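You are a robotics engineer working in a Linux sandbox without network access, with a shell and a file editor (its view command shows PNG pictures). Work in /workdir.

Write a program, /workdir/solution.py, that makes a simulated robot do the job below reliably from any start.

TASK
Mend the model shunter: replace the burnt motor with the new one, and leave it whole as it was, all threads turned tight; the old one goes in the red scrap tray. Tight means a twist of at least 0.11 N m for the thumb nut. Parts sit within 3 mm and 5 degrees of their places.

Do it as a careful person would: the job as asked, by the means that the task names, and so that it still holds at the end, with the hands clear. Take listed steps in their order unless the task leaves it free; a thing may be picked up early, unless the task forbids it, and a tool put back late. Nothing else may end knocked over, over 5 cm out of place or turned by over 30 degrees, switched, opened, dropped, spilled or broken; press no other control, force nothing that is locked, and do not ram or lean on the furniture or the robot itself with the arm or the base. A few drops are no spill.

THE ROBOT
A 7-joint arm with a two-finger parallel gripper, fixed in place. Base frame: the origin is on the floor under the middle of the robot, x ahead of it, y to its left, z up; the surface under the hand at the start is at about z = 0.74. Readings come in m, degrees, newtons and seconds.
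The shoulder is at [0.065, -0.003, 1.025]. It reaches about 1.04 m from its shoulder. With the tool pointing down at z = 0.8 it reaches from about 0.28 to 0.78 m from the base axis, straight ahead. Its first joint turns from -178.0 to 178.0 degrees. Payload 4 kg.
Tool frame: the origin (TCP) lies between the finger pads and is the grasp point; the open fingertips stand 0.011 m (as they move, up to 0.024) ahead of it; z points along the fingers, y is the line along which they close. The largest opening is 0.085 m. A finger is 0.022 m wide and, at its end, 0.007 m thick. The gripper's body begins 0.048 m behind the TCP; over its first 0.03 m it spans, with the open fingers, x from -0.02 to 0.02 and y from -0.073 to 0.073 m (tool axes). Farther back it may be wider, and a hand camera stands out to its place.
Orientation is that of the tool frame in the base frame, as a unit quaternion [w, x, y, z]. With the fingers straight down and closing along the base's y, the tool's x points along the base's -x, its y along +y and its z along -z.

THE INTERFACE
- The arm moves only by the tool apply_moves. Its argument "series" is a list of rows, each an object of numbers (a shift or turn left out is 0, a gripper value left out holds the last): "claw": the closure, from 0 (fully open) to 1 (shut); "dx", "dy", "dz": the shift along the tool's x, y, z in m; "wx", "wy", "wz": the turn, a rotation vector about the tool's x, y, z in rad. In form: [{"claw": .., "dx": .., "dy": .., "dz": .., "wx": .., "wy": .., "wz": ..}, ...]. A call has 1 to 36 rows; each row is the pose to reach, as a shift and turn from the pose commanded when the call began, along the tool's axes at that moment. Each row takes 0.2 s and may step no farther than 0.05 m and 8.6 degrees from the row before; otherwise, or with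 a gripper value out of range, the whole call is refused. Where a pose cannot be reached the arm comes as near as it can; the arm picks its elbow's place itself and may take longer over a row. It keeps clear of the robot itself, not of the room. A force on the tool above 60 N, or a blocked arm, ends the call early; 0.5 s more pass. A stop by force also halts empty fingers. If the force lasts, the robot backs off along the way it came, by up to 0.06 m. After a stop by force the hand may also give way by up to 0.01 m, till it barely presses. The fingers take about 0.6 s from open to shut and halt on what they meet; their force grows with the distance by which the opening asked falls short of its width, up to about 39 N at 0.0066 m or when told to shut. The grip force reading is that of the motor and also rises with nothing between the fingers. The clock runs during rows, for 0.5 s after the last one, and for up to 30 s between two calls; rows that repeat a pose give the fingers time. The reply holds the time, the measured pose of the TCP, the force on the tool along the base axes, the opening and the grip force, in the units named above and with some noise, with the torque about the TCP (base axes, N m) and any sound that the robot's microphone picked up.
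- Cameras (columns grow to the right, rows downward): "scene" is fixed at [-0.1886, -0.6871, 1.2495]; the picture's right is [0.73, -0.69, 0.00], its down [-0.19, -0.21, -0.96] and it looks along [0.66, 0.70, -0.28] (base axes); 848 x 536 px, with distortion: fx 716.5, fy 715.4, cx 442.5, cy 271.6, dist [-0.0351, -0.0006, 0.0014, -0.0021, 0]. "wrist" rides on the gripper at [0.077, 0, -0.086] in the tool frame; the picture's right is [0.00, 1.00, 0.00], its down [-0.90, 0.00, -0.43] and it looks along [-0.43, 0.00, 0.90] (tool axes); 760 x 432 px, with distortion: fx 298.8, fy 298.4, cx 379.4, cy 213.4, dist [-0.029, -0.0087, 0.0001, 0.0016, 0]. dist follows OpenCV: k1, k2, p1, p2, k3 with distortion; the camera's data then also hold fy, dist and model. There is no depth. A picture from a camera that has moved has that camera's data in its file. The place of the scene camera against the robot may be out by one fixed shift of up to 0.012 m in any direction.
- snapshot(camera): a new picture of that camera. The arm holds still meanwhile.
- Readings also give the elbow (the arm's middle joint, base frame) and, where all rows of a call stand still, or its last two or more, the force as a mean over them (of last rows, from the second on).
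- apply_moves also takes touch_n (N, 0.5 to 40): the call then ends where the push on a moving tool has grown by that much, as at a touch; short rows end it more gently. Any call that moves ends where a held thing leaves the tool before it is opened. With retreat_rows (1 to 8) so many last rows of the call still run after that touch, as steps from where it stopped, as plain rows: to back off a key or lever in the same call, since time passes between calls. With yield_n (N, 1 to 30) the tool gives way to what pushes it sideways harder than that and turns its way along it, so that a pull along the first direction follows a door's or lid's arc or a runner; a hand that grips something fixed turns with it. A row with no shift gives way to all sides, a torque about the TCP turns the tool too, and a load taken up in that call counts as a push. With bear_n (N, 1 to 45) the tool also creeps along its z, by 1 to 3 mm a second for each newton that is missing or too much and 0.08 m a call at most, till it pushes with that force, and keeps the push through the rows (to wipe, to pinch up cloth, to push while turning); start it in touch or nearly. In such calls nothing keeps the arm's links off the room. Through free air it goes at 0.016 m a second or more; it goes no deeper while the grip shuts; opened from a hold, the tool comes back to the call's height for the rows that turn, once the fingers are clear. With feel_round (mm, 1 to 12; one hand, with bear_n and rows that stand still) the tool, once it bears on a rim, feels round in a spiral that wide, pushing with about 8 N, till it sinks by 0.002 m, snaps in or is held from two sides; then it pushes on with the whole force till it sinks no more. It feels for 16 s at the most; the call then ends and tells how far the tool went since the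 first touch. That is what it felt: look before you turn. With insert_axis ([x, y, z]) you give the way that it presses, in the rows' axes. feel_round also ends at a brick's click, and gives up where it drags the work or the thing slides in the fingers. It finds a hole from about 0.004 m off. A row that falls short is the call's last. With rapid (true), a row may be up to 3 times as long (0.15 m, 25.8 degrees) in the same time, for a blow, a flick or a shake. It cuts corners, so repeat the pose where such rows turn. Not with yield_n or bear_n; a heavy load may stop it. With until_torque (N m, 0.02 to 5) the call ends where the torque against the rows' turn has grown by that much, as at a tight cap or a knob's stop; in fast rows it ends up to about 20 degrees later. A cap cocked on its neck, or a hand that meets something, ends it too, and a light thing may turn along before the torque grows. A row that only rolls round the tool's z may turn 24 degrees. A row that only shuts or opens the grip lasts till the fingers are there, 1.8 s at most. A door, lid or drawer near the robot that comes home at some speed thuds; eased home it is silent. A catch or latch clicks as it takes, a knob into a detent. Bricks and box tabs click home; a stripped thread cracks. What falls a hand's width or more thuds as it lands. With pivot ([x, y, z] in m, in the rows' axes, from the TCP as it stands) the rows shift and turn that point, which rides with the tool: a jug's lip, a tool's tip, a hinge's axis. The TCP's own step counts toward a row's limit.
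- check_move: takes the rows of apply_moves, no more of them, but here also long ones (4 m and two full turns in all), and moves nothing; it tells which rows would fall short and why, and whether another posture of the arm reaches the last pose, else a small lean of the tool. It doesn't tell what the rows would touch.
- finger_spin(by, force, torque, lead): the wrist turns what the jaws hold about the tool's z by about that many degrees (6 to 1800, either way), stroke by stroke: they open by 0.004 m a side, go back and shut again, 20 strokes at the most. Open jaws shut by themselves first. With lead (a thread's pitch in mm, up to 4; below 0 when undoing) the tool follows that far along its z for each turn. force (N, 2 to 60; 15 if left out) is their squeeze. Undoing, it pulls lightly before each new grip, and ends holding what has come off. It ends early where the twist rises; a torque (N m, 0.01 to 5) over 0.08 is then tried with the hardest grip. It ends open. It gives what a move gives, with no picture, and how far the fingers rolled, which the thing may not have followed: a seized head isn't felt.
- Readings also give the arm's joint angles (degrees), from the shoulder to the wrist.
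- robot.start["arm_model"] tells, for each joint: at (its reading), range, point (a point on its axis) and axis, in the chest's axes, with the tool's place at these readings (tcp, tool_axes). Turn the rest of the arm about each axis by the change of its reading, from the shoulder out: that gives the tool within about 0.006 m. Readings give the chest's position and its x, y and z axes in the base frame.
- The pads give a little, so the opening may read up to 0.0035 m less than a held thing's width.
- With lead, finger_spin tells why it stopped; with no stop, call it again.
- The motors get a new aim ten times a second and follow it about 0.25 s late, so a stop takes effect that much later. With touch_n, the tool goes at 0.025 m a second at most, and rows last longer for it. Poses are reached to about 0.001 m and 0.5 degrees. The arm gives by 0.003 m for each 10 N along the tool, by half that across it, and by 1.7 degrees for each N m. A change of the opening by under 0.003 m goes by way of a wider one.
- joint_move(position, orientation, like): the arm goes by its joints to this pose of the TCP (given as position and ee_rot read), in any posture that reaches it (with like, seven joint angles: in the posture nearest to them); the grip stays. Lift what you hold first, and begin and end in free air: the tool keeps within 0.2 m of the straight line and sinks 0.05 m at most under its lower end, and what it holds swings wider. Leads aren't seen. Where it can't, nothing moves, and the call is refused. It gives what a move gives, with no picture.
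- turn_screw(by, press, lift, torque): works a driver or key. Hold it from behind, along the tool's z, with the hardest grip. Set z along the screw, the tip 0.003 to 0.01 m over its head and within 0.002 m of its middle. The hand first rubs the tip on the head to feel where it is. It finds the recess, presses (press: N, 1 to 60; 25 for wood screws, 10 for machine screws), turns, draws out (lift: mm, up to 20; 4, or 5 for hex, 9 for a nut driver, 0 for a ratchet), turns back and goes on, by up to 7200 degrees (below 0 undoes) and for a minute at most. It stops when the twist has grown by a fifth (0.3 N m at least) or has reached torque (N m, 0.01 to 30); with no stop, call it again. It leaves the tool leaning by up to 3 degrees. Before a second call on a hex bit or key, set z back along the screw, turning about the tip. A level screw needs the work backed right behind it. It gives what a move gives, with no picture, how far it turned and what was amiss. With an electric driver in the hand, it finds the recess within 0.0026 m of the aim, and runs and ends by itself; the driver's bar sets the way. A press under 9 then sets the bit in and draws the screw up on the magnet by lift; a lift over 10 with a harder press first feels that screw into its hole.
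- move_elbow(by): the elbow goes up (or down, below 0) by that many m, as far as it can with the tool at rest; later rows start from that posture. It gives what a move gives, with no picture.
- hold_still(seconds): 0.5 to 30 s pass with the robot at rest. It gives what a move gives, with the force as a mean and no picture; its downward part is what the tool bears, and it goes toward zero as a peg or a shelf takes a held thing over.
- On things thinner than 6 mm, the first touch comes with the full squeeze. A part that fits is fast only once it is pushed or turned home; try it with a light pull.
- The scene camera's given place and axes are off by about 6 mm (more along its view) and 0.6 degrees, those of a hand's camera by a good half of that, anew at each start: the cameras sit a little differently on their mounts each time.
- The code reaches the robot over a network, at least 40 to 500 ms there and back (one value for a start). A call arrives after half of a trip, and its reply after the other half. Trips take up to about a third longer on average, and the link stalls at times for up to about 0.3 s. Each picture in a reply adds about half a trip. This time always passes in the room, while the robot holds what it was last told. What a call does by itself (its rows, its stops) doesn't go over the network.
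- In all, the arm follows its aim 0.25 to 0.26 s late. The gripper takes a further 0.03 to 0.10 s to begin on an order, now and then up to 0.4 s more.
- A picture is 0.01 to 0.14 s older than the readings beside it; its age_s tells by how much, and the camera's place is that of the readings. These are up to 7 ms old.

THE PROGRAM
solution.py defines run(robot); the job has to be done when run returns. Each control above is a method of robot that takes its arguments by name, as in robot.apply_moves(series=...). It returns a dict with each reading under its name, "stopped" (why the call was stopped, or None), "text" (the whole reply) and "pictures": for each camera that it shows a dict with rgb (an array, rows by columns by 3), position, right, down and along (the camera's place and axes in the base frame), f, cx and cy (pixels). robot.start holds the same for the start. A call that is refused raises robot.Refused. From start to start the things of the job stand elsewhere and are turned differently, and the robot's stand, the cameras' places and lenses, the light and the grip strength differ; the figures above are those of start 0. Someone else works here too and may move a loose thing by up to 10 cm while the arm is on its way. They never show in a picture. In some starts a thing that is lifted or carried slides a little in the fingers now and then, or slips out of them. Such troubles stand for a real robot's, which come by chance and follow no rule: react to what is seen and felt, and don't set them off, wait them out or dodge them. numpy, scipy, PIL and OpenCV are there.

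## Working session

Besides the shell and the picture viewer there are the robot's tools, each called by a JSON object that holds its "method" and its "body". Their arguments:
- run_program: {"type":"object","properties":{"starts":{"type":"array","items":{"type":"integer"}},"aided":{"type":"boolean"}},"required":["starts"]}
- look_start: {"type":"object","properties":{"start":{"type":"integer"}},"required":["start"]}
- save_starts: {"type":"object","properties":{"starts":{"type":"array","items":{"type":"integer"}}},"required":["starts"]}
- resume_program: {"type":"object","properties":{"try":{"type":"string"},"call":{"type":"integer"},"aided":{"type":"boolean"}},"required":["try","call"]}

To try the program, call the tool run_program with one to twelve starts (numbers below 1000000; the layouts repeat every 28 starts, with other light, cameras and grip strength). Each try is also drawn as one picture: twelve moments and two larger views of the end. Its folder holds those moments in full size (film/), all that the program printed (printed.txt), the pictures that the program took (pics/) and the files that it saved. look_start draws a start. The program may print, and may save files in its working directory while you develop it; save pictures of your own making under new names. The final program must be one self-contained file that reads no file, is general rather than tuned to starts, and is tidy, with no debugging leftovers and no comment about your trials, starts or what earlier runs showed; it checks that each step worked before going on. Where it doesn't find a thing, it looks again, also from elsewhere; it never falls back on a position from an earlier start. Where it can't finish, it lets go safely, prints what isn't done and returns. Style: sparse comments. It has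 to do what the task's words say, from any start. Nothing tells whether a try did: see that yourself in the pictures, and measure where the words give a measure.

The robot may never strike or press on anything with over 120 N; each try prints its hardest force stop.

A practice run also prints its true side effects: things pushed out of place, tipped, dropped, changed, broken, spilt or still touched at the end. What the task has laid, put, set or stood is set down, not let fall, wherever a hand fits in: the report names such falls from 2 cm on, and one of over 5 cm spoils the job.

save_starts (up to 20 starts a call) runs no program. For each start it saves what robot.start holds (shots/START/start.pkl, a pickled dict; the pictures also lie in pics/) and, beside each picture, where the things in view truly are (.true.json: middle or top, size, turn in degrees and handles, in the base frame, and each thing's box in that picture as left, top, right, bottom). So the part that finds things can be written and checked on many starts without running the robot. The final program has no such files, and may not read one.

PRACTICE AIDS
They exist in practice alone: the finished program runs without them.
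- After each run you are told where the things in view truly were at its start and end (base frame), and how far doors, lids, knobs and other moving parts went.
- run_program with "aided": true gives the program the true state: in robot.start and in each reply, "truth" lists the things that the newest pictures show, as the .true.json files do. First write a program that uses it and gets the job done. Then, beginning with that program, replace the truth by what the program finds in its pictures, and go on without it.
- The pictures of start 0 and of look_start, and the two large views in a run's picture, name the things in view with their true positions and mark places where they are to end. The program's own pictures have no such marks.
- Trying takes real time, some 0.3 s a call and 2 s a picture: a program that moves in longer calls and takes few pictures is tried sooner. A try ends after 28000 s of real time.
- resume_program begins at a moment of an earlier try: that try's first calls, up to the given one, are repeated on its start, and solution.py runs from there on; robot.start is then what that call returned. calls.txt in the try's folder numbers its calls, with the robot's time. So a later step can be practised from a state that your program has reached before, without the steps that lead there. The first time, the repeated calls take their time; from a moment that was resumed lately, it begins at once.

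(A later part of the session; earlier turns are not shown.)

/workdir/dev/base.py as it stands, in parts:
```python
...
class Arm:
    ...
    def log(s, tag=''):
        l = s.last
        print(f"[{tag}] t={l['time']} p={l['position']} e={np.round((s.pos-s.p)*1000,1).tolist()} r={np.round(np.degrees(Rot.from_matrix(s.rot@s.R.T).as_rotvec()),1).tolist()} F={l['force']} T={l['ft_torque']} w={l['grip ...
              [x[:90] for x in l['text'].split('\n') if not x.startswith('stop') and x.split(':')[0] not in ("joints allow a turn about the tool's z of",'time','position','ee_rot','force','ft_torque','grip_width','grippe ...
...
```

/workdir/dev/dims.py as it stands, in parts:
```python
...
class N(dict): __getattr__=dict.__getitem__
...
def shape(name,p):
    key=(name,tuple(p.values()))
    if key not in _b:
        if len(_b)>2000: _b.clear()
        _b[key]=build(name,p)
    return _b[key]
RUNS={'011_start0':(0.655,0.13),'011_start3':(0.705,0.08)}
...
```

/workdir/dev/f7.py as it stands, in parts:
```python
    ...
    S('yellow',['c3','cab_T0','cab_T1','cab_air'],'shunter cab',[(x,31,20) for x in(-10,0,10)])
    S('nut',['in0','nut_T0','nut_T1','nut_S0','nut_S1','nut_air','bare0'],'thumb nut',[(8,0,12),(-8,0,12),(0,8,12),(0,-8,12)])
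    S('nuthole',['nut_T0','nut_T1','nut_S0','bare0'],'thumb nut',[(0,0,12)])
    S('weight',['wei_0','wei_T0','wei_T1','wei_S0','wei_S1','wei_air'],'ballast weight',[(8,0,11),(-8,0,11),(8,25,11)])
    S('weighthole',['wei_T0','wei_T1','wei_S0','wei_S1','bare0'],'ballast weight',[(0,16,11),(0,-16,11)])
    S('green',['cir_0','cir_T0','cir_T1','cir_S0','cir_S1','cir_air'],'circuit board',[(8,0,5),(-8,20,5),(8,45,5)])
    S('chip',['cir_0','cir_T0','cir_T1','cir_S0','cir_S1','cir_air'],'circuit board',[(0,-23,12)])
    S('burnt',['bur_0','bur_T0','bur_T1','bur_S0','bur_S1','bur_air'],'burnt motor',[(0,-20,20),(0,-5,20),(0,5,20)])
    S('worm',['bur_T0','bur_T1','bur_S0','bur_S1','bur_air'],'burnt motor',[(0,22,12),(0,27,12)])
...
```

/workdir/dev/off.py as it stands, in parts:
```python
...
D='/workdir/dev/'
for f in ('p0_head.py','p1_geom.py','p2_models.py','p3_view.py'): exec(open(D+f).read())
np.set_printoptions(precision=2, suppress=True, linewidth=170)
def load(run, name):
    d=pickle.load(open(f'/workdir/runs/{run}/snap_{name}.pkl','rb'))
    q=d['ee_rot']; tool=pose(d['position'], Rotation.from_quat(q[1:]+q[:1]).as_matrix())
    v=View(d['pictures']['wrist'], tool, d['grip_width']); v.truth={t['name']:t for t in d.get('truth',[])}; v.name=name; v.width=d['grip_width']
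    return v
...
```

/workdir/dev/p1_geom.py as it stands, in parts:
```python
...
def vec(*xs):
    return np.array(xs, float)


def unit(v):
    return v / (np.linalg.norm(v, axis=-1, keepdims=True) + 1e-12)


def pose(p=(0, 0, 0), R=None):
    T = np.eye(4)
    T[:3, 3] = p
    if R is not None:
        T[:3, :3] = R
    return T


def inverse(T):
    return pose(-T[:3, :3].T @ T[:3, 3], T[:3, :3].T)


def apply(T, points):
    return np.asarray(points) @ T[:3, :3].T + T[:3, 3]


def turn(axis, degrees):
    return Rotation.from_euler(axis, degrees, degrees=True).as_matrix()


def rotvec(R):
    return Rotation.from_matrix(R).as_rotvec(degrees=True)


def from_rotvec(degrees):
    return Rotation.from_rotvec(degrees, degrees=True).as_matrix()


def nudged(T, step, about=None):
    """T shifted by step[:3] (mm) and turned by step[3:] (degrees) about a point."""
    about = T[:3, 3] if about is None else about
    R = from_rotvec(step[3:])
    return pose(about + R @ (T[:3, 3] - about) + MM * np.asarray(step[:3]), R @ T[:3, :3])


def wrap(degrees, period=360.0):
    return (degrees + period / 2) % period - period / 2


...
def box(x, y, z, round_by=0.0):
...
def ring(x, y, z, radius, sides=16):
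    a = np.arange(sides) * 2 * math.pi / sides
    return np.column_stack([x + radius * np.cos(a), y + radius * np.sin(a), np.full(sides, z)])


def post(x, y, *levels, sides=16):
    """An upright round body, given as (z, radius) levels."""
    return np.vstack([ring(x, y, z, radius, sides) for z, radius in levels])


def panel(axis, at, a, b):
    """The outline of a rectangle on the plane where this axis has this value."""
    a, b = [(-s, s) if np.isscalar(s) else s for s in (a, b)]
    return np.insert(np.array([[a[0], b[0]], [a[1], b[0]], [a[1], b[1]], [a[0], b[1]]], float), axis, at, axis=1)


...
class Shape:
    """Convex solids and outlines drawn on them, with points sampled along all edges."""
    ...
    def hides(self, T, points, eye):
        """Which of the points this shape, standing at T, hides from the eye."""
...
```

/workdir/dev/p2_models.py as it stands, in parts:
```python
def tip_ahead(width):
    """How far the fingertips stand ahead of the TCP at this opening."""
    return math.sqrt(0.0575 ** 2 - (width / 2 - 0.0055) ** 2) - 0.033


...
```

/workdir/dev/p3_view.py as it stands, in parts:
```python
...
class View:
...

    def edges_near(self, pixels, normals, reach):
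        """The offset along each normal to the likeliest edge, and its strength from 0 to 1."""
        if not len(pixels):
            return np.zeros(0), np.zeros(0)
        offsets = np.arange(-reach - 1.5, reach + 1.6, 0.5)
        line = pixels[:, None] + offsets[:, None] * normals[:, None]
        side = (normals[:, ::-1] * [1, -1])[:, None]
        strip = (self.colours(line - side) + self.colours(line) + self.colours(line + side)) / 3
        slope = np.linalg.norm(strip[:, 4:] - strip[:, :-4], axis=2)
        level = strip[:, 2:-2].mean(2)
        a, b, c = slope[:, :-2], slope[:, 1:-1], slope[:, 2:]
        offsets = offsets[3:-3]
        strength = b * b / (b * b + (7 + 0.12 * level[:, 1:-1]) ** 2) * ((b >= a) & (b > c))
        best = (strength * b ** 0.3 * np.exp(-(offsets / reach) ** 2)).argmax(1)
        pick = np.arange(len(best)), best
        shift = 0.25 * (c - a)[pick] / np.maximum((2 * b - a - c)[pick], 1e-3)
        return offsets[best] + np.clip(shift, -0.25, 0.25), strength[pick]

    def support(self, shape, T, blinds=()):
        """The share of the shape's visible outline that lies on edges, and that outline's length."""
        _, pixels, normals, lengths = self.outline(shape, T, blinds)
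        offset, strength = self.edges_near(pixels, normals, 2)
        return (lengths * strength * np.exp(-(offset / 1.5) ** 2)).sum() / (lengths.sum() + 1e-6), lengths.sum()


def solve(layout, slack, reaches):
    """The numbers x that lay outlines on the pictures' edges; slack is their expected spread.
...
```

```bash
cd /workdir/dev; cat > f8.py <<'E'
exec(open('dims.py').read())
o=[]
for s in range(28):
    tr={}
    for c in ('scene','wrist'):
        j=json.load(open(f'../shots/{s}/pics/000_{c}.true.json')); j=j if isinstance(j,list) else j.get('things',j)
        tr.update({t['name']:t for t in j})
    m=tr.get('new motor'); t=tr.get('red scrap tray'); c=np.array(tr['shunter cab']['centre'])-[0,.061,0]
    o.append(f"{s}: tray {t['top'][:2]} r={np.hypot(*t['top'][:2]):.3f} dx={t['top'][0]-c[0]:.2f} motor r={np.hypot(*m['centre'][:2]):.3f}")
print('\n'.join(' | '.join(o[i:i+2]) for i in range(0,28,2)))
d=pickle.load(open('../shots/0/start.pkl','rb')); print(d['arm_model']); print(d['text'][-300:])
E
python3 f8.py; grep -h "upright\]" ../runs/011_start7/printed.txt | head -3 | cut -c1-250; tail -5 ../runs/011_start7/printed.txt | cut -c1-400
```

```text
0: tray [0.695, 0.392] r=0.798 dx=0.04 motor r=0.639 | 1: tray [0.706, 0.439] r=0.831 dx=0.05 motor r=0.626
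2: tray [0.673, 0.318] r=0.744 dx=0.02 motor r=0.755 | 3: tray [0.79, 0.397] r=0.884 dx=0.09 motor r=0.688
4: tray [0.675, 0.384] r=0.777 dx=0.02 motor r=0.632 | 5: tray [0.698, 0.416] r=0.813 dx=0.04 motor r=0.620
6: tray [0.707, 0.321] r=0.776 dx=0.00 motor r=0.776 | 7: tray [0.734, 0.313] r=0.798 dx=0.03 motor r=0.715
8: tray [0.785, 0.185] r=0.807 dx=0.08 motor r=0.748 | 9: tray [0.687, 0.376] r=0.783 dx=0.03 motor r=0.664
10: tray [0.688, 0.282] r=0.744 dx=0.03 motor r=0.668 | 11: tray [0.7, 0.39] r=0.801 dx=0.04 motor r=0.742
12: tray [0.646, 0.324] r=0.723 dx=-0.01 motor r=0.561 | 13: tray [0.658, 0.477] r=0.813 dx=0.00 motor r=0.751
14: tray [0.706, 0.334] r=0.781 dx=0.00 motor r=0.732 | 15: tray [0.695, 0.309] r=0.761 dx=0.04 motor r=0.831
16: tray [0.738, 0.352] r=0.818 dx=0.03 motor r=0.687 | 17: tray [0.72, 0.367] r=0.808 dx=0.02 motor r=0.719
18: tray [0.703, 0.381] r=0.800 dx=-0.00 motor r=0.679 | 19: tray [0.755, 0.346] r=0.831 dx=0.05 motor r=0.771
20: tray [0.696, 0.408] r=0.807 dx=0.04 motor r=0.746 | 21: tray [0.747, 0.393] r=0.844 dx=0.04 motor r=0.771
22: tray [0.711, 0.386] r=0.809 dx=0.01 motor r=0.774 | 23: tray [0.761, 0.424] r=0.871 dx=0.06 motor r=0.721
24: tray [0.667, 0.455] r=0.807 dx=0.01 motor r=0.678 | 25: tray [0.743, 0.383] r=0.836 dx=0.09 motor r=0.570
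26: tray [0.708, 0.308] r=0.772 dx=0.00 motor r=0.811 | 27: tray [0.791, 0.298] r=0.845 dx=0.09 motor r=0.705
{'at': [59.75, 16.58, -2.91, 83.77, 0.85, 79.68, 117.32], 'range': [[-175.0, 175.0], [-126.0, 126.0], [-175.0, 175.0], [2.0, 145.0], [-175.0, 175.0], [-117.0, 117.0], [-175.0, 175.0]], 'point': [[0.06, 0.0, -0.1284], [0.0646, -0.0027, 0.0], [0.1004, 0.0459, 0.2016], [0.125, 0.1007, 0.4034], [0.2134, 0.2858, 0.3661], [0.2611, 0.3785, 0.3471], [0.2609, 0.3786, 0.1797]], 'axis': [[0.0, 0.0, 1.0], [-0.8638, 0.5038, 0.0], [-0.1437, -0.2464, -0.9584], [-0.8872, 0.4611, 0.0145], [-0.4514, -0.8741, 0.1792], [-0.8885, 0.4588, -0.0001], [0.0, 0.0001, 1.0]], 'slides': [False, False, False, False, False, False, False], 'tcp': [0.2609, 0.3786, 0.0376], 'tool_axes': [[-1.0, -0.0002, 0.0], [-0.0002, 1.0, -0.0001], [0.0, -0.0001, -1.0]]}
.0, 1.0, 0.0]
force: [-0.2, 0.8, 0.1]
ft_torque: [0.0, -0.02, -0.04]
grip_width: 0.085
gripper_force: 0.1
joint angles: [59.8, 16.6, -2.9, 83.8, 0.8, 79.7, 117.3]
elbow: [0.1253, 0.1027, 1.4283]
chest position: [-0.0001, 0.0001, 1.0248]
chest axes: [[1.0, 0.0, 0.0], [0.0, 1.0, 0.0], [0.0, 0.0, 1.0]]
    return self._answer()
           ~~~~~~~~~~~~^^
Refused: it found no way there; nothing moved
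```

```bash
cd /workdir/dev; cp p2_models.py old_p2.py; cp p3_view.py old_p3.py; sed -i "s/'p2_models.py','p3_view.py'/'old_p2.py','old_p3.py'/" off.py
cat > p0_head.py <<'E'
"""Swaps the burnt motor of the model shunter for the new one."""
import functools
import itertools
import math

import cv2
import numpy as np
from scipy.spatial import ConvexHull
from scipy.spatial.transform import Rotation

MM = 0.001
TABLE = 0.74
OPEN = 0.085
TINTS = ('blue', 'green', 'brass', 'red', 'wood', 'dark', 'plain', 'edge')


class Trouble(Exception):
    """A step did not go as it should."""
E
python3 - <<'E'
s=open('p1_geom.py').read()
s=s.replace('''def nudged(T, step, about=None):
    """T shifted by step[:3] (mm) and turned by step[3:] (degrees) about a point."""
    about = T[:3, 3] if about is None else about
    R = from_rotvec(step[3:])
    return pose(about + R @ (T[:3, 3] - about) + MM * np.asarray(step[:3]), R @ T[:3, :3])
''','''def shifted(T, x=0.0, y=0.0, z=0.0):
    return pose((x, y, z)) @ T


def nudged(T, step, about=(0, 0, 0)):
    """T shifted by step[:3] (mm) and turned by step[3:] (degrees) about a point, all in its own axes."""
    R = from_rotvec(step[3:])
    return T @ pose(about - R @ about + MM * np.asarray(step[:3]), R)


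def apart(A, B):
    """The distance (m) and the angle (degrees) between two poses."""
    return np.linalg.norm(A[:3, 3] - B[:3, 3]), np.linalg.norm(rotvec(A[:3, :3].T @ B[:3, :3]))


def heading(T):
    return math.degrees(math.atan2(T[1, 0], T[0, 0]))


def tilt(T):
    return math.degrees(math.acos(np.clip(T[2, 2], -1, 1)))


def standing(x, y, yaw, z=TABLE):
    return pose((x, y, z), turn('z', yaw))
''')
open('q1_geom.py','w').write(s)
E
cat > q2_models.py <<'E'


# ---------------------------------------------------------------- the things
# Each has its origin on its underside, with y pointing to the cab's end of the shunter.

def spots(tint, xs, ys, zs, weight=1.0, facing=(0, 0, 1)):
    """Points that show a tint (or, with a weight below 0, do not) when seen from the facing side."""
    return [(*p, *facing, TINTS.index(tint), weight) for p in itertools.product(*map(np.atleast_1d, (xs, ys, zs)))]


def spot_ring(tint, y, z, radius, weight=1.0):
    return [s for p in ring(0, y, z, radius, 6) for s in spots(tint, *p, weight)]


def spots_around(tint, x, y, height):
    """Points just outside a box, where its tint must not show."""
    found = []
    for side, (z, way) in itertools.product((-1, 1), ((0, 1), (height, -1))):
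        found += spots(tint, side * x, (-y / 2, y / 2), z, -1, (side * way, 0, 0.2))
        found += spots(tint, (-x / 3, x / 3), side * y, z, -1, (0, side * way, 0.2))
    return found


class Thing:
    """A shape with tinted spots; a part also has a seat on the chassis and a way to be gripped.

    period: the turn after which it looks the same; grain: the search's step;
    tips: the fingertips' height on it; entry: the height over its seat where it meets its guides.
    """

    def __init__(self, name, shape, marks=(), period=360, grain=2, seat=(0, 0), width=0, tips=0, entry=0):
        self.name, self.shape, self.period, self.grain = name, shape, period, grain * MM
        marks = np.array(marks, float).reshape(-1, 8)
        self.spots, self.facing, self.tints, self.weights = marks[:, :3] * MM, marks[:, 3:6], marks[:, 6].astype(int), marks[:, 7]
        self.seat = pose(vec(0, *seat) * MM)
        self.width, self.tips, self.entry = width * MM, tips * MM, entry * MM
        self.low, self.high = shape.corners.min(0), shape.corners.max(0)


UP = (0, 0, 1)
CRADLE = Thing(
    'cradle',
    Shape([box(55, 140.1, (0, 15), 3)], spacing=5,
          blind=[box((24.5, 44), (62, 86), (15, 38)) * [x, y, 1] for x in (-1, 1) for y in (-1, 1)]
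          + [box(12, (100, 119), (15, 45)) * [1, y, 1] for y in (-1, 1)]),
    spots('wood', (48, -48), (0, -40, 40, -130, 130), 15) + spots('wood', (-25, 25), (-133, 133), 15)
    + spots('wood', 0, (-70, 0, 70), 52, -1) + spots_around('wood', 63, 148, 15),
    period=180, grain=4)
CHASSIS = Thing(
    'chassis',
    Shape([box(27.8, 99.9, (47.7, 52)), box(12.9, (-61, -11.6), (52, 56.5)), post(0, -3.2, (52, 5.2), (55.8, 5.2)),
           post(0, 16, (52, 5.7), (72, 5.7)), post(0, 16, (72, 3), (96.6, 3), (98.6, 2)),
           post(0, -70.1, (52, 5.7), (72, 5.7)), post(0, -70.1, (72, 2.8), (78, 2.8), (81, 1.6))],
          [(panel(2, 56.5, 10.9, (-59, -13.6)), UP)],
          [box(26, (38, 93), (52, 58)), box(25, 110.5, (20, 47.5))], spacing=3))
TRAY = Thing(
    'scrap tray',
    Shape([box(50, 65, (0, 4)), *[box((45, 50), 65, (0, 25)) * [s, 1, 1] for s in (-1, 1)],
           *[box(50, (60, 65), (0, 25)) * [1, s, 1] for s in (-1, 1)]], spacing=5),
    spots('red', (44, 0, -44), (59, 30, -30, -59), 22) + spots_around('red', 56, 71, 25),
    period=180, grain=4)
CAB = Thing(
    'cab',
    Shape([box(27, (-28.2, 26.8), (0, 68.4)),
           np.array([[28.2 * t, y, 75 - 6.6 * t * t] for t in np.linspace(-1, 1, 9) for y in (-30.6, 29.7)])],
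          [(panel(1, 26.8, 24.5, (2.1, 35)), (0, 1, 0))]
          + [(panel(1, 26.8, (s * 4.1, s * 22.2), (41.5, 59.5)), (0, 1, 0)) for s in (-1, 1)]
          + [(panel(0, s * 27, (-18.2, 17.8), (40.5, 60)), (s, 0, 0)) for s in (-1, 1)],
          [box(21, (-38.5, -28), (53, 60))], spacing=3),
    spots('plain', (0, -20, 20), (-22, 22), 71) + spots('edge', (-28, 28), (-20, 0, 20), 68.4)
    + spots('edge', (-14, 14), (-30.6, 29.7), 73.3) + spots('blue', (-12, 12), -35, 59, 1, (0, -1, 0.1))
    + spots('brass', (-18, 0, 18), 27, (10, 27), 1, (0, 1, 0)) + spots('blue', (-24, 0, 24), -28, (15, 40), 1, (0, -1, 0))
    + [s for side in (-1, 1) for s in spots('blue', side * 27, (-20, 20), (10, 22, 34), 1, (side, 0, 0))],
    grain=4, seat=(65, 52), width=55, tips=28, entry=10)
BONNET = Thing(
    'bonnet',
    Shape([box(19.9, (-64.9, 65.3), (0, 54.1), 3.5), post(0, -38.9, (54.1, 3.5), (63.8, 3.5))],
          [(panel(1, -64.9, 15.3, (4.2, 46.6)), (0, -1, 0))], spacing=3),
    spots('blue', (13, -13), (0, -58, -25, 30, 58), 54) + spots('blue', 0, 39, 61, 2) + spots('blue', 0, -39, 61, -2)
    + spots_around('blue', 27, 72, 54),
    grain=3, seat=(-29, 52), width=40, tips=20, entry=10)
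NUT = Thing(
    'thumb nut',
    Shape([post(0, 0, (0, 12.75), (12, 12.75), sides=24)], [(ring(0, 0, 12, 3.4), UP)]),
    spot_ring('brass', 0, 12, 8.5, 2) + spots('dark', 0, 0, 12, 2) + spot_ring('brass', 0, 6, 22, -1),
    period=0, seat=(16, 88), width=25.6, tips=2, entry=11)
WEIGHT = Thing(
    'ballast weight',
    Shape([box(14, 30.1, (0, 11.4))], [(ring(0, y, 11.4, 3.5), UP) for y in (-16, 16)]),
    spots('dark', 0, (16, -16), 11, 5) + spot_ring('plain', 16, 11, 8) + spot_ring('plain', -16, 11, 8)
    + spots('edge', (-14, 14), (-20, 0, 20), 11) + spots('edge', 0, (-30, 30), 11),
    period=180, seat=(0, 77), width=28, tips=2, entry=22)
BOARD = Thing(
    'circuit board',
    Shape([box(15.1, (-53.9, 53.5), (0, 4.9)), box(11.1, (-34.5, -11.1), (4.9, 11.5)), post(0, 9, (4.9, 2.8), (10.4, 2.8), (12.4, 1.8))],
          [(ring(0, y, 4.9, 3.4), UP) for y in (41, -45.1)]),
    spots('green', (9, -9), (23, -48, 0, 48), 5) + spots('green', 0, 23, 5, 2) + spots('green', 0, -23, 11.5, -3)
    + spots_around('green', 21, 60, 5),
    grain=3, seat=(-25, 72), width=30, tips=0.8, entry=27)
MOTOR = Shape([box(9.9, (-18.5, 22), (0, 20), 3.5), box(9.7, (-21.8, -18.5), (0.3, 19.7), 1.6),
               post(0, 10, (27, 3.4), (40, 3.4))[:, [0, 2, 1]]])
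MOTOR_SPOTS = (spots('brass', 0, (33, 29, 37), 12, 3) + spots('brass', (-8, 8), 33, 10, -1) + spots('brass', 0, (8, 47), 12, -1)
               + spots('edge', (-9, 9), (-14, 0, 14), 18) + spots('edge', (-5, 5), (-21, -18), 19))
OLD_MOTOR = Thing('burnt motor', MOTOR, MOTOR_SPOTS + spots('dark', 0, (-12, 0, 12), 20, 2), seat=(-36.2, 52), width=20, tips=8, entry=5)
NEW_MOTOR = Thing('new motor', MOTOR, MOTOR_SPOTS + spots('plain', 0, (-20, -8, 8), 20, 2), seat=(-36.2, 52), width=20, tips=8, entry=5)


def tip_ahead(width):
    """How far the fingertips stand ahead of the TCP at this opening."""
    return math.sqrt(0.0575 ** 2 - (width / 2 - 0.0055) ** 2) - 0.033


@functools.cache
def hand_shape(opening_mm):
    half, tip = opening_mm / 2, tip_ahead(opening_mm * MM) / MM
    solids = [box(39, 45, (-110, -58))]
    for side in (-1, 1):
        solids += [s * [1, side, 1] for s in (
            box(13, (half - 0.3, half + 15), (tip - 40, tip + 2)), box(21, (half - 0.3, half + 38), (-70, tip - 37)),
            np.vstack([box(21, (half - 3, half + 20), (tip - 50, tip - 45)), box(21, (4, 30), (-85, -80))]))]
    return Shape([], blind=solids)
E
cat > q3_view.py <<'E'


# ---------------------------------------------------------------- seeing

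def ramp(x, zero_at, one_at):
    return np.clip((x - zero_at) / (one_at - zero_at), 0, 1)


def camera_pose(picture):
    axes = np.column_stack([picture[k] for k in ('right', 'down', 'along')])
    return pose(picture['position'], Rotation.from_matrix(axes).as_matrix())


class View:
    """A picture of the hand's camera."""

    def __init__(self, picture, tool, mount, width):
        self.rgb = picture['rgb'].astype(np.float32)
        self.tool, self.camera = tool, tool @ mount
        self.focal = vec(picture['f'], picture.get('fy', picture['f']))
        self.centre = vec(picture['cx'], picture['cy'])
        self.dist = np.array(picture.get('dist', np.zeros(5)), float)
        self.size = np.array(self.rgb.shape[1::-1])
        self.hand = hand_shape(round(width / MM))

    @property
    def eye(self):
        return self.camera[:3, 3]

    def project(self, points, camera=None):
        local = apply(inverse(self.camera if camera is None else camera), points)
        x, y = np.clip(local[:, :2] / np.maximum(local[:, 2:], 1e-3), -1.6, 1.6).T
        k1, k2, p1, p2, k3 = self.dist
        r2 = x * x + y * y
        gain = 1 + r2 * (k1 + r2 * (k2 + r2 * k3))
        return np.column_stack([x * gain + 2 * p1 * x * y + p2 * (r2 + 2 * x * x),
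                                y * gain + p1 * (r2 + 2 * y * y) + 2 * p2 * x * y]) * self.focal + self.centre

    def colours(self, pixels):
        grid = pixels.astype(np.float32).reshape(len(pixels), -1, 2)
        return cv2.remap(self.rgb, grid, None, cv2.INTER_CUBIC, borderMode=cv2.BORDER_REPLICATE).reshape(*pixels.shape[:-1], 3)

    @functools.cached_property
    def tints(self):
        """A map for each tint, judged against the table: 1 where it shows, -1 where not, 0 behind the hand."""
        table = np.median(self.rgb[:self.size[1] // 2:4, ::4].reshape(-1, 3), axis=0)
        even = (cv2.GaussianBlur(self.rgb, (0, 0), 0.6) + 3) / (table + 3)
        warm, cold, light = np.log(even[..., 0] / even[..., 1]), np.log(even[..., 2] / even[..., 1]), even.mean(2)
        maps = dict(
            blue=ramp(cold - warm, 0.15, 0.45),
            green=ramp(warm, -0.15, -0.4) * ramp(cold, 0, -0.15),
            brass=ramp(cold, -0.3, -0.55) * ramp(warm, 0.85, 0.65) * ramp(warm, -0.05, 0.05),
            red=ramp(warm, 0.5, 0.8),
            wood=ramp(warm - cold, 0.26, 0.38) * ramp(warm - cold, 1.1, 0.9),
            dark=ramp(light, 0.65, 0.45),
            plain=ramp(np.hypot(warm, cold), 0.3, 0.18) * ramp(light, 0.4, 0.55),
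            edge=ramp(cv2.morphologyEx(np.log(even + 0.1), cv2.MORPH_GRADIENT, np.ones((5, 5))).max(2), 0.08, 0.25))
        pixels = np.mgrid[2:self.size[1]:4, 2:self.size[0]:4][::-1].transpose(1, 2, 0)
        rays = cv2.undistortPoints((pixels.reshape(-1, 1, 2) - self.centre) / self.focal, np.eye(3), self.dist)
        far = apply(self.camera, 0.5 * np.insert(rays.reshape(-1, 2), 2, 1, axis=1))
        clear = ~self.hand.hides(self.tool, far, self.eye).reshape(pixels.shape[:2])
        clear = cv2.resize(clear.astype(np.float32), tuple(map(int, self.size)), interpolation=cv2.INTER_NEAREST)
        clear[[0, -1]] = clear[:, [0, -1]] = 0
        return np.array([(2 * maps[name] - 1) * clear for name in TINTS], np.float32)

    def tint(self, which, points):
        pixels = np.clip(self.project(points.reshape(-1, 3)).round().astype(int), 0, self.size - 1)
        return self.tints[which, pixels[:, 1].reshape(points.shape[:-1]), pixels[:, 0].reshape(points.shape[:-1])]

    def likeness(self, thing, R, origins):
        """How well the thing's spots match, from -1 to 1, for one attitude and many places."""
        points = origins[:, None] + thing.spots @ R.T
        weights = thing.weights * (unit(self.eye - origins - R @ thing.shape.middle) @ (thing.facing @ R.T).T > 0.2)
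        return (self.tint(thing.tints, points) * weights).sum(1) / (np.abs(weights).sum(1) + 1)

    def candidates(self, thing, around, radius, count):
        """The likeliest poses of the thing standing near a point, at that point's level."""
        steps = np.arange(-radius, radius, thing.grain)
        cells = np.stack(np.meshgrid(steps, steps, [thing.spots[0, 2]]), axis=-1).reshape(-1, 3)
        cells = around + cells[np.hypot(cells[:, 0], cells[:, 1]) < radius]
        cells = cells[self.tint(thing.tints[0], cells) > 0]
        found = [np.zeros((0, 5))]
        for yaw in np.arange(0, max(thing.period, 1), min(10, 0.4 / thing.high[1])):
            origins = cells - turn('z', yaw) @ thing.spots[0]
            score = self.likeness(thing, turn('z', yaw), origins)
            found.append(np.column_stack([score, np.full(len(score), yaw), origins])[score > 0.2])
        found, best = np.vstack(found), []
        while len(found) and len(best) < count:
            _, yaw, x, y, z = found[found[:, 0].argmax()]
            best.append(standing(x, y, yaw, z))
            turned = np.abs(wrap(found[:, 1] - yaw, thing.period or 360))
            found = found[(np.hypot(found[:, 2] - x, found[:, 3] - y) > 6 * thing.grain) | (turned > 25)]
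        return best

    def outline(self, shape, T, blinds=()):
        """Visible edge samples: their numbers, pixels, normals and lengths in the picture."""
        ids = shape.outline(T, self.eye)
        pixels = self.project(apply(T, shape.points[ids]))
        ids = ids[((pixels > 3) & (pixels < self.size - 4)).all(1)]
        for other, place in [(self.hand, self.tool), *blinds]:
            ids = ids[~other.hides(place, apply(T, shape.points[ids]), self.eye)]
        pixels = self.project(apply(T, shape.points[ids]))
        along = self.project(apply(T, shape.points[ids] + shape.steps[ids])) - pixels
        return ids, pixels, unit(along)[:, ::-1] * [1, -1], np.linalg.norm(along, axis=1)

E
python3 - <<'E'
s=open('old_p3.py').read()
i=s.index('    def edges_near')
t=s[i:]
t=t.replace('''    def support(self, shape, T, blinds=()):
        """The share of the shape's visible outline that lies on edges, and that outline's length."""''','''    def support(self, shape, T, blinds=()):
        """The share of the shape's visible outline that lies on edges."""''')
t=t.replace("/ (lengths.sum() + 1e-6), lengths.sum()","/ (lengths.sum() + 20)")
t+='''

def fit(thing, T, views, slack, reaches, blinds=()):
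    def layout(x):
        moved = nudged(T, x, thing.shape.middle)
        return [(view, view.camera, thing.shape, moved, blinds) for view in views]
    slack = np.multiply(slack, [1, 1, 1, 1, 1, thing.period > 0])
    return nudged(T, solve(layout, slack, reaches), thing.shape.middle)


def match(thing, T, views, blinds=()):
    """How well outline and tints agree with the pictures, each from about 0 to 1."""
    return (np.mean([view.support(thing.shape, T, blinds) for view in views]),
            np.mean([view.likeness(thing, T[:3, :3], T[None, :3, 3])[0] for view in views]))
'''
open('q3_view.py','a').write(t)
E
cat > lab.py <<'E'
import pickle, glob, os, sys, time, json
D='/workdir/dev/'
for f in ('p0_head.py','q1_geom.py','q2_models.py','q3_view.py'): exec(open(D+f).read())
np.set_printoptions(precision=2, suppress=True, linewidth=170)
NAMES={CRADLE:'service cradle',CHASSIS:'shunter chassis',TRAY:'scrap tray',CAB:'shunter cab',BONNET:'long bonnet',NUT:'thumb nut',WEIGHT:'ballast weight',BOARD:'circuit board',OLD_MOTOR:'burnt motor',NEW_MOTOR:'new motor'}
def tool_of(d): q=d['ee_rot']; return pose(d['position'], Rotation.from_quat(q[1:]+q[:1]).as_matrix())
def load11(run,name,M=None):
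    d=pickle.load(open(f'/workdir/runs/{run}/snap_{name}.pkl','rb')); p=d['pictures']['wrist']; tool=tool_of(d)
    v=View(p,tool,inverse(tool)@camera_pose(p)@(np.eye(4) if M is None else M),d['grip_width']); v.truth={t['name']:t for t in d.get('truth',[])}; v.name=name
    return v
def true_pose(v,thing):
    t=v.truth.get(NAMES[thing])
    if t is None: return None
    R=turn('z',t['yaw']+90); m=thing.shape.middle*[1,1,0]; c=np.array(t['centre'])-R@m
    return pose([c[0],c[1],TABLE if thing is CHASSIS else t['foot_top_z'][0]],R)
def draw(v, items, sc=3, crop=None, pad=12):
    im=cv2.resize(v.rgb[:,:,::-1].clip(0,255).astype(np.uint8),None,fx=sc,fy=sc,interpolation=cv2.INTER_CUBIC)
    allp=[]
    for k,(s,T) in enumerate(items):
        ids,px,n,L=v.outline(s,T,[o for j,o in enumerate(items) if j!=k]); allp.append(px)
        for p in px: cv2.circle(im,tuple(int(round(c*16)) for c in (p+0.5)*sc-0.5),12,[(0,255,0),(255,0,255),(0,255,255),(255,255,0)][k%4],-1,cv2.LINE_AA,4)
    if crop is None:
        p=np.vstack(allp); crop=[*np.maximum(p.min(0)-pad,0).astype(int),*(p.max(0)+pad).astype(int)]
    return im[int(crop[1]*sc):int(crop[3]*sc),int(crop[0]*sc):int(crop[2]*sc)][::-1,::-1]
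def sheet(ims,name='a',width=1500):
    rows=[];cur=[];w=0
    for im in ims:
        if cur and w+im.shape[1]>width: rows.append(cur);cur=[];w=0
        cur.append(im);w+=im.shape[1]
    rows.append(cur)
    H=sum(max(i.shape[0] for i in r) for r in rows); W=max(sum(i.shape[1] for i in r) for r in rows)
    out=np.zeros((H,W,3),np.uint8);y=0
    for r in rows:
        x=0
        for i in r: out[y:y+i.shape[0],x:x+i.shape[1]]=i;x+=i.shape[1]
        y+=max(i.shape[0] for i in r)
    cv2.imwrite(f'/workdir/v/{name}.png',out)
E
cat > t1.py <<'E'
exec(open('lab.py').read())
st=pickle.load(open('st.pkl','rb'))
tests=[(CRADLE,'ov0 c2 bare0 in0'),(TRAY,'ov0 cab_T1 cab_S0'),(NEW_MOTOR,'ov0 mot0 mot1 c2'),(CAB,'cab_T1 cab_S0 cab_S1 bon_S1'),(BONNET,'bon_T1 bon_S0 bare5'),(NUT,'nut_T1 bare0 cir_S1'),(WEIGHT,'wei_T1 wei_S0 bare0 bon_S0'),(BOARD,'cir_T1 bare0 bur_S0'),(OLD_MOTOR,'bur_T1 bare0 cir_S0')]
for th,names in tests:
  for r,run in enumerate(('011_start0','011_start3')):
    for n in names.split():
        v=load11(run,n,st['M'][r]); T0=true_pose(v,th)
        if T0 is None: continue
        t=time.time(); c=v.candidates(th,vec(*T0[:2,3],TABLE)+[.04,.05,0],0.25,5); t1=time.time()-t
        res=[]
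        for T in c:
            T=fit(th,T,[v],[3,3,0,0,0,5],(5,3,2)); s,l=match(th,T,[v]); res.append((s+l,s,l,np.hypot(*(T-T0)[:2,3])/MM,wrap(heading(T)-heading(T0),th.period or 1e-6)))
        res.sort(reverse=True)
        ok=[x for x in res if x[3]<8 and abs(x[4])<12]; bad=[x for x in res if x not in ok]
        print(f'{th.name[:8]:8s} {r} {n:7s} {t1:.1f}+{time.time()-t-t1:.1f}s', 'OK ' if ok and res[0] is ok[0] else 'BAD', np.array(ok[0][1:]) if ok else '-', '| rival', np.array(bad[0][1:]).round(2).tolist() if bad else '-')
E
python3 t1.py
```

```text
cradle   0 ov0     0.5+0.1s OK  [ 0.25  0.58  7.06 -0.69] | rival [0.24, 0.54, 15.74, -6.87]
cradle   0 c2      0.5+0.1s OK  [ 0.62  0.73  3.18 -0.03] | rival [0.52, 0.56, 79.29, -0.04]
cradle   0 bare0   0.5+0.1s OK  [ 0.69  0.45  1.41 -0.01] | rival [0.43, 0.52, 26.6, -0.63]
cradle   0 in0     0.6+0.1s OK  [ 0.7   0.64  1.27 -0.01] | rival [0.67, 0.54, 38.21, -0.01]
cradle   1 ov0     0.6+0.1s OK  [ 0.43  0.62  2.72 -1.12] | rival [0.36, 0.3, 36.45, -0.35]
cradle   1 c2      0.5+0.1s BAD - | rival [0.41, 0.42, 8.84, 0.98]
cradle   1 bare0   0.4+0.1s OK  [ 0.69  0.46  1.69 -0.15] | rival [0.66, 0.44, 18.0, -0.14]
cradle   1 in0     0.4+0.1s OK  [ 0.33  0.74  4.68 -0.01] | rival [0.68, 0.38, 59.73, -0.12]
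scrap tr 0 cab_T1  0.3+0.1s OK  [ 0.46  0.95  4.7  -0.31] | rival [0.38, 0.57, 19.18, -89.99]
scrap tr 0 cab_S0  0.2+0.1s BAD - | rival [0.3, 0.33, 10.76, -78.41]
scrap tr 1 cab_T1  0.3+0.1s OK  [ 0.36  0.86  2.31 -4.18] | rival [0.2, 0.59, 12.39, -76.61]
scrap tr 1 cab_S0  0.2+0.1s OK  [0.36 0.29 7.32 8.85] | rival [0.28, 0.24, 47.86, -43.58]
new moto 0 ov0     0.2+0.1s OK  [ 0.56  0.97  2.17 -1.92] | rival [0.38, 0.74, 14.25, -22.36]
new moto 0 mot0    0.2+0.1s OK  [ 0.65  0.97  1.25 -2.09] | rival [0.24, 0.48, 11.26, 15.13]
new moto 0 mot1    0.2+0.1s OK  [ 0.62  0.94  1.55 -2.15] | rival [0.25, 0.39, 15.09, -25.53]
new moto 0 c2      0.2+0.0s BAD - | rival -
new moto 1 ov0     0.1+0.1s OK  [ 0.5   0.81  2.58 -0.72] | rival [0.28, 0.58, 14.94, 28.42]
new moto 1 mot0    0.2+0.1s OK  [0.57 0.96 0.96 0.5 ] | rival [0.32, 0.47, 11.85, 19.95]
new moto 1 mot1    0.2+0.1s OK  [ 0.57  0.97  1.09 -0.07] | rival [0.31, 0.45, 11.8, 19.65]
new moto 1 c2      0.2+0.1s OK  [0.54 0.84 1.91 0.08] | rival [0.37, 0.88, 9.59, 18.88]
cab      0 cab_T1  2.2+0.1s BAD - | rival [0.29, 0.17, 254.18, 1.14]
cab      0 cab_S0  1.9+0.1s OK  [0.59 0.74 0.5  0.5 ] | rival [0.6, 0.64, 1.27, -179.58]
cab      0 cab_S1  2.2+0.1s BAD - | rival [0.08, 0.44, 208.0, 129.96]
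cab      0 bon_S1  1.0+0.1s OK  [0.6  0.49 0.79 0.39] | rival [0.35, 0.44, 3.57, 87.08]
cab      1 cab_T1  2.3+0.0s OK  [0.53 0.65 1.15 0.01] | rival -
cab      1 cab_S0  2.0+0.0s OK  [0.58 0.64 1.52 0.61] | rival [0.59, 0.52, 2.33, -179.52]
cab      1 cab_S1  1.4+0.1s BAD - | rival [0.27, 0.4, 186.63, 179.48]
cab      1 bon_S1  1.3+0.1s OK  [0.64 0.6  1.89 0.41] | rival [0.31, 0.52, 5.68, -96.84]
bonnet   0 bon_T1  0.3+0.1s OK  [0.8  0.95 1.35 0.02] | rival [0.61, 0.56, 4.82, 179.99]
bonnet   0 bon_S0  0.3+0.1s OK  [0.77 0.91 1.1  0.09] | rival [0.68, 0.6, 1.01, -179.93]
bonnet   0 bare5   0.2+0.1s BAD - | rival [0.12, 0.74, 48.95, -120.03]
bonnet   1 bon_T1  0.3+0.1s OK  [ 0.79  0.95  1.33 -0.07] | rival [0.57, 0.6, 3.38, 179.94]
bonnet   1 bon_S0  0.4+0.1s OK  [ 0.77  0.93  1.26 -0.04] | rival [0.69, 0.6, 0.96, 179.94]
bonnet   1 bare5   0.3+0.1s BAD - | rival [0.11, 0.74, 54.93, -125.4]
thumb nu 0 nut_T1  0.1+0.0s OK  [0.71 0.95 1.53 0.  ] | rival [0.26, 0.35, 9.32, 0.0]
thumb nu 0 bare0   0.1+0.0s OK  [0.75 0.95 1.68 0.  ] | rival [0.29, 0.38, 122.54, 0.0]
thumb nu 0 cir_S1  0.1+0.0s OK  [0.75 0.95 1.03 0.  ] | rival [0.48, 0.74, 196.16, 0.0]
thumb nu 1 nut_T1  0.1+0.0s OK  [0.71 0.95 1.39 0.  ] | rival [0.23, 0.38, 8.17, 0.0]
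thumb nu 1 bare0   0.1+0.0s OK  [0.77 0.95 1.33 0.  ] | rival [0.32, 0.67, 9.35, 0.0]
thumb nu 1 cir_S1  0.1+0.0s BAD [0.3  0.95 5.44 0.  ] | rival [0.57, 0.76, 189.9, 0.0]
ballast  0 wei_T1  0.5+0.1s OK  [0.72 0.92 0.8  0.03] | rival [0.27, 0.72, 277.83, 2.38]
ballast  0 wei_S0  0.3+0.1s OK  [0.69 0.79 1.03 0.12] | rival [0.58, 0.84, 163.49, -0.32]
ballast  0 bare0   0.7+0.1s OK  [ 0.58  0.78  0.84 -0.07] | rival [0.26, 0.68, 16.57, -0.08]
ballast  0 bon_S0  0.2+0.1s OK  [ 0.67  0.87  1.16 -0.1 ] | rival [0.26, 0.65, 10.74, -37.96]
ballast  1 wei_T1  0.4+0.1s OK  [ 0.71  0.93  1.39 -0.53] | rival [0.26, 0.58, 278.11, -3.19]
ballast  1 wei_S0  0.3+0.1s BAD [ 0.67  0.76  1.77 -0.42] | rival [0.59, 0.88, 164.31, -1.49]
ballast  1 bare0   0.5+0.1s BAD [ 0.51  0.72  1.66 -0.67] | rival [0.58, 0.8, 163.22, -1.27]
ballast  1 bon_S0  0.4+0.1s OK  [ 0.69  0.95  2.56 -0.69] | rival [0.22, 0.68, 8.41, 37.04]
circuit  0 cir_T1  0.3+0.1s OK  [0.42 0.95 2.93 0.7 ] | rival [0.18, 0.77, 39.72, 176.2]
circuit  0 bare0   0.2+0.1s BAD [ 0.41  0.07  5.31 -0.03] | rival [0.14, 0.35, 8.83, -90.19]
circuit  0 bur_S0  0.2+0.1s OK  [0.82 0.91 0.76 0.05] | rival [0.25, 0.73, 40.23, -176.14]
circuit  1 cir_T1  0.2+0.1s OK  [ 0.78  0.94  1.93 -0.29] | rival [0.3, 0.72, 38.56, 179.62]
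circuit  1 bare0   0.1+0.1s BAD - | rival [0.22, 0.41, 56.26, 89.34]
circuit  1 bur_S0  0.2+0.1s OK  [ 0.82  0.95  1.99 -0.18] | rival [0.22, 0.73, 39.24, -175.15]
burnt mo 0 bur_T1  0.1+0.1s OK  [ 0.73  0.92  0.78 -0.15] | rival [0.37, 0.32, 307.96, 100.53]
burnt mo 0 bare0   0.2+0.1s OK  [ 0.66  0.67  1.43 -0.04] | rival [0.27, 0.91, 18.42, 30.99]
burnt mo 0 cir_S0  0.2+0.1s OK  [ 0.64  0.96  0.5  -0.19] | rival [0.38, 0.47, 166.61, 170.25]
burnt mo 1 bur_T1  0.2+0.1s OK  [ 0.74  0.95  1.23 -0.39] | rival [0.39, 0.48, 311.8, 101.46]
burnt mo 1 bare0   0.2+0.1s OK  [0.45 0.75 6.46 9.93] | rival [0.3, 0.83, 18.61, 30.32]
burnt mo 1 cir_S0  0.2+0.1s OK  [ 0.66  0.97  1.1  -0.37] | rival [0.17, 0.6, 338.58, 136.63]
```

```bash
cd /workdir/dev; cat > t2.py <<'E'
exec(open('lab.py').read())
ims=[]
col=dict(blue=(255,80,0),green=(0,200,0),brass=(0,220,255),red=(0,0,255),wood=(40,110,170))
def show(v):
    im=np.full(v.rgb.shape,110,np.uint8); t=dict(zip(TINTS,v.tints))
    im[t['plain']>0]=170; im[t['dark']>0]=30
    for k,c in col.items(): im[t[k]>0]=c
    im[(t['edge']>0)&(t['plain']>0)]=255; im[(v.tints==0).all(0)]=(90,0,90)
    return cv2.resize(im[::-1,::-1],None,fx=.65,fy=.65,interpolation=cv2.INTER_AREA)
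for run,n in (('011_start0','ov0'),('011_start0','bare0'),('011_start3','c2'),('011_start3','bare0')): ims.append(show(load11(run,n)))
for s in (1,23,22,27,16):
    d=pickle.load(open(f'../shots/{s}/start.pkl','rb')); p=d['pictures']['wrist']; tool=tool_of(d); ims.append(show(View(p,tool,inverse(tool)@camera_pose(p),0.085)))
sheet(ims)
E
python3 t2.py
```

```text
(no output)
```

View /workdir/v/a.png

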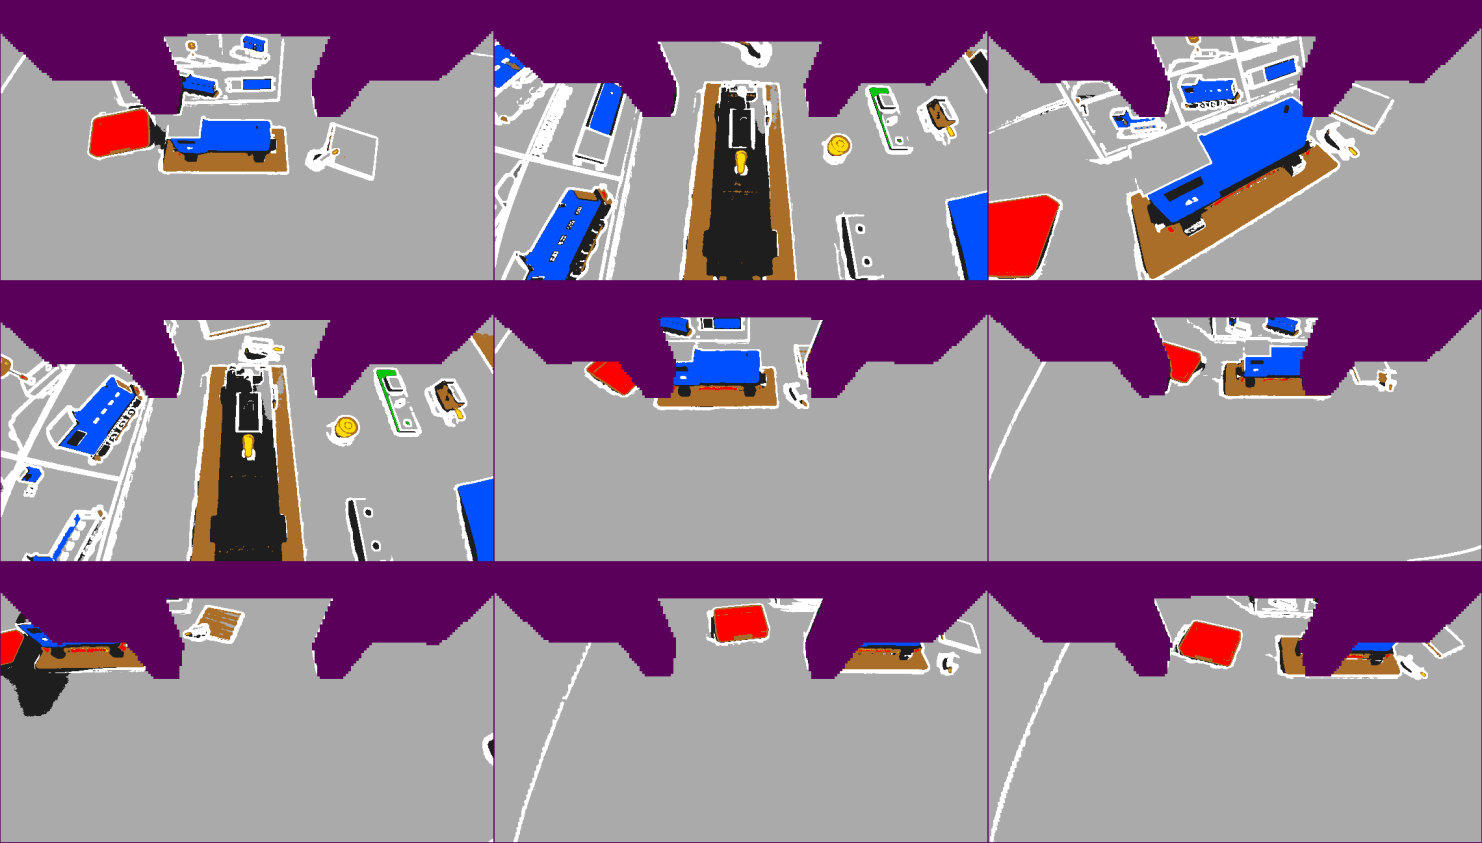

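```bash
cd /workdir/dev; cat > f9.py <<'E'
exec(open('dims.py').read())
st=pickle.load(open('st.pkl','rb')); runs=list(RUNS)
Q=dict(a0=28.5,a1=42,b0=63,b1=85,bz=36,r=2,ex=11,e0=108,e1=118,ez=42,fx=24,f0=40,f1=89,fz=60,gx=16.5,g0=29.5,g1=33.5,gz=58,h0=-91,h1=-86)
keys=list(Q)
def mk(q):
    q=N(q)
    A=Shape([box((q.a0,q.a1),(q.b0,q.b1),(10,q.bz),q.r)*[a,b,1] for a in(-1,1) for b in(-1,1)]+[box(q.ex,(q.e0,q.e1),(10,q.ez),q.r)*[1,b,1] for b in(-1,1)],blind=[box(55,140,(0,15))],spacing=2)
    B=Shape([box(q.fx,(q.f0,q.f1),(52,q.fz)),box(q.gx,(q.g0,q.g1),(52,q.gz)),box(q.gx,(q.h0,q.h1),(52,q.gz))],spacing=2)
    return A,B
P2=dict(P)
ch=Shape([],blind=[box(27.8,100,(47.7,52)),box(25,104,(18,47.5)),post(0,16,(52,6),(98,4)),post(0,-70,(52,6),(81,4))])
V=[(r,load(run,f'bare{i}')) for r,run in enumerate(runs) for i in range(6)]
def layout(x):
    A,B=mk({k:Q[k]+d for k,d in zip(keys,x)}); out=[]
    for r,v in V:
        Tc,Th=st['T'][2*r+1]
        out+=[(v,v.stated@st['M'][r],A,Tc,[(ch,Th)]),(v,v.stated@st['M'][r],B,Th,[(ch,Th)])]
    return out
for reach in ([6,4,3],[3,2,2]):
    x=solve(layout,[2]*len(keys),reach); Q={k:Q[k]+d for k,d in zip(keys,x)}
print({k:round(float(v),1) for k,v in Q.items()})
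A,B=mk(Q); ims=[]
for i in (0,3,5):
    r,v=V[i]; v.camera=v.stated@st['M'][r]; v.rgb=255*(v.rgb/255)**0.6; Tc,Th=st['T'][1]
    ims.append(draw(v,[(A,Tc),(B,Th),(ch,Th)],2.2))
sheet(ims,'a',1900)
E
python3 f9.py
```

```text
{'a0': 25.2, 'a1': 39.9, 'b0': 64.5, 'b1': 85.5, 'bz': 37.1, 'r': 1.5, 'ex': 11.9, 'e0': 106.3, 'e1': 114.9, 'ez': 43.8, 'fx': 23.9, 'f0': 41.0, 'f1': 87.2, 'fz': 58.8, 'gx': 16.9, 'g0': 31.4, 'g1': 31.4, 'gz': 58.2, 'h0': -90.7, 'h1': -82.8}
```

View /workdir/v/a.png

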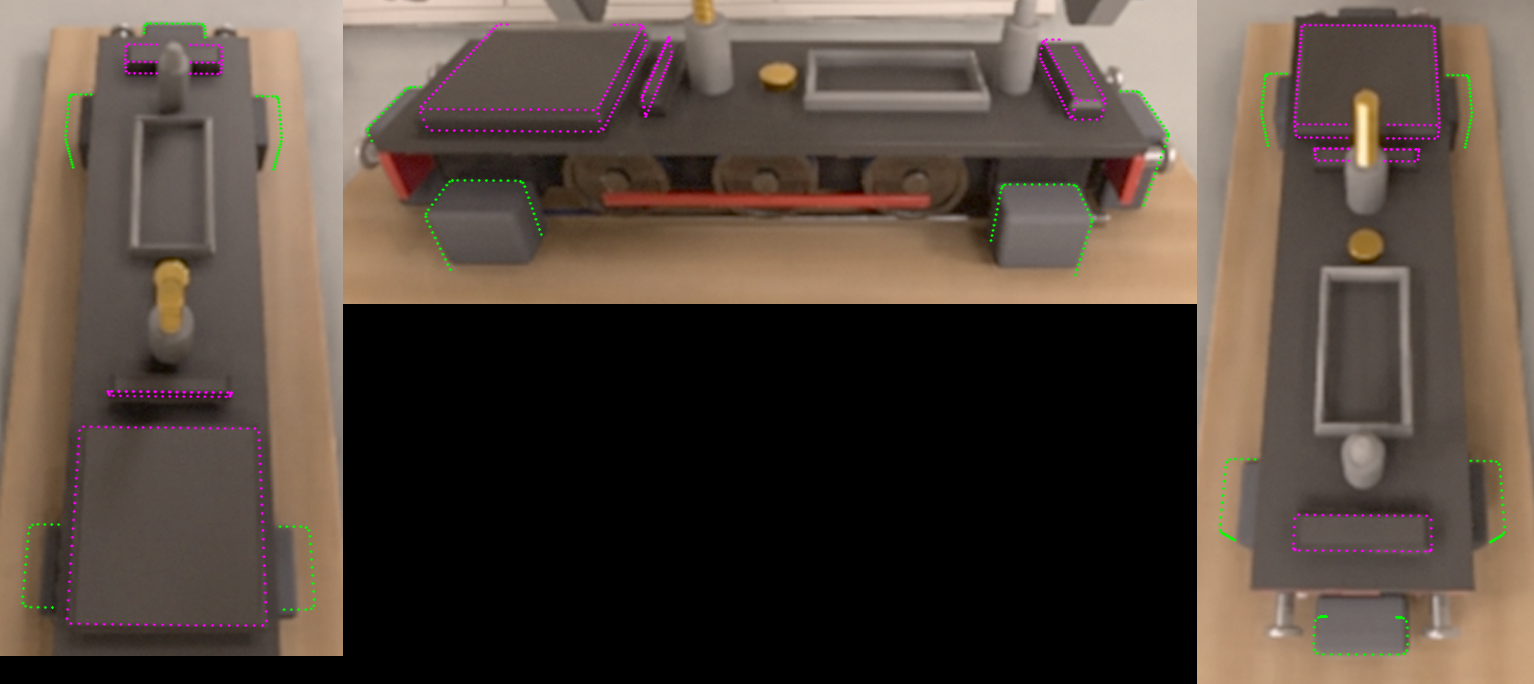

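```bash
cd /workdir/dev; sed -i 's/^Q=dict.*/Q=dict(a0=23,a1=35,b0=64,b1=86,bz=35,r=2,ex=12,e0=103,e1=115,ez=44,fx=24,f0=41,f1=88,fz=58,gx=17,g0=25,g1=33,gz=58,h0=-91,h1=-83)/; s/for reach in (\[6,4,3\],\[3,2,2\])/for reach in ([3,3],[2,2])/; s/draw(v,\[(A,Tc),(B,Th),(ch,Th)\],2.2)/draw(v,[(A,Tc),(B,Th),(ch,Th)],1.6)/' f9.py; python3 f9.py
```

```text
{'a0': 22.8, 'a1': 35.8, 'b0': 64.2, 'b1': 88.0, 'bz': 33.9, 'r': 1.8, 'ex': 12.0, 'e0': 102.9, 'e1': 115.0, 'ez': 44.0, 'fx': 23.9, 'f0': 41.0, 'f1': 87.2, 'fz': 58.8, 'gx': 16.9, 'g0': 25.9, 'g1': 33.0, 'gz': 57.3, 'h0': -91.2, 'h1': -83.0}
```

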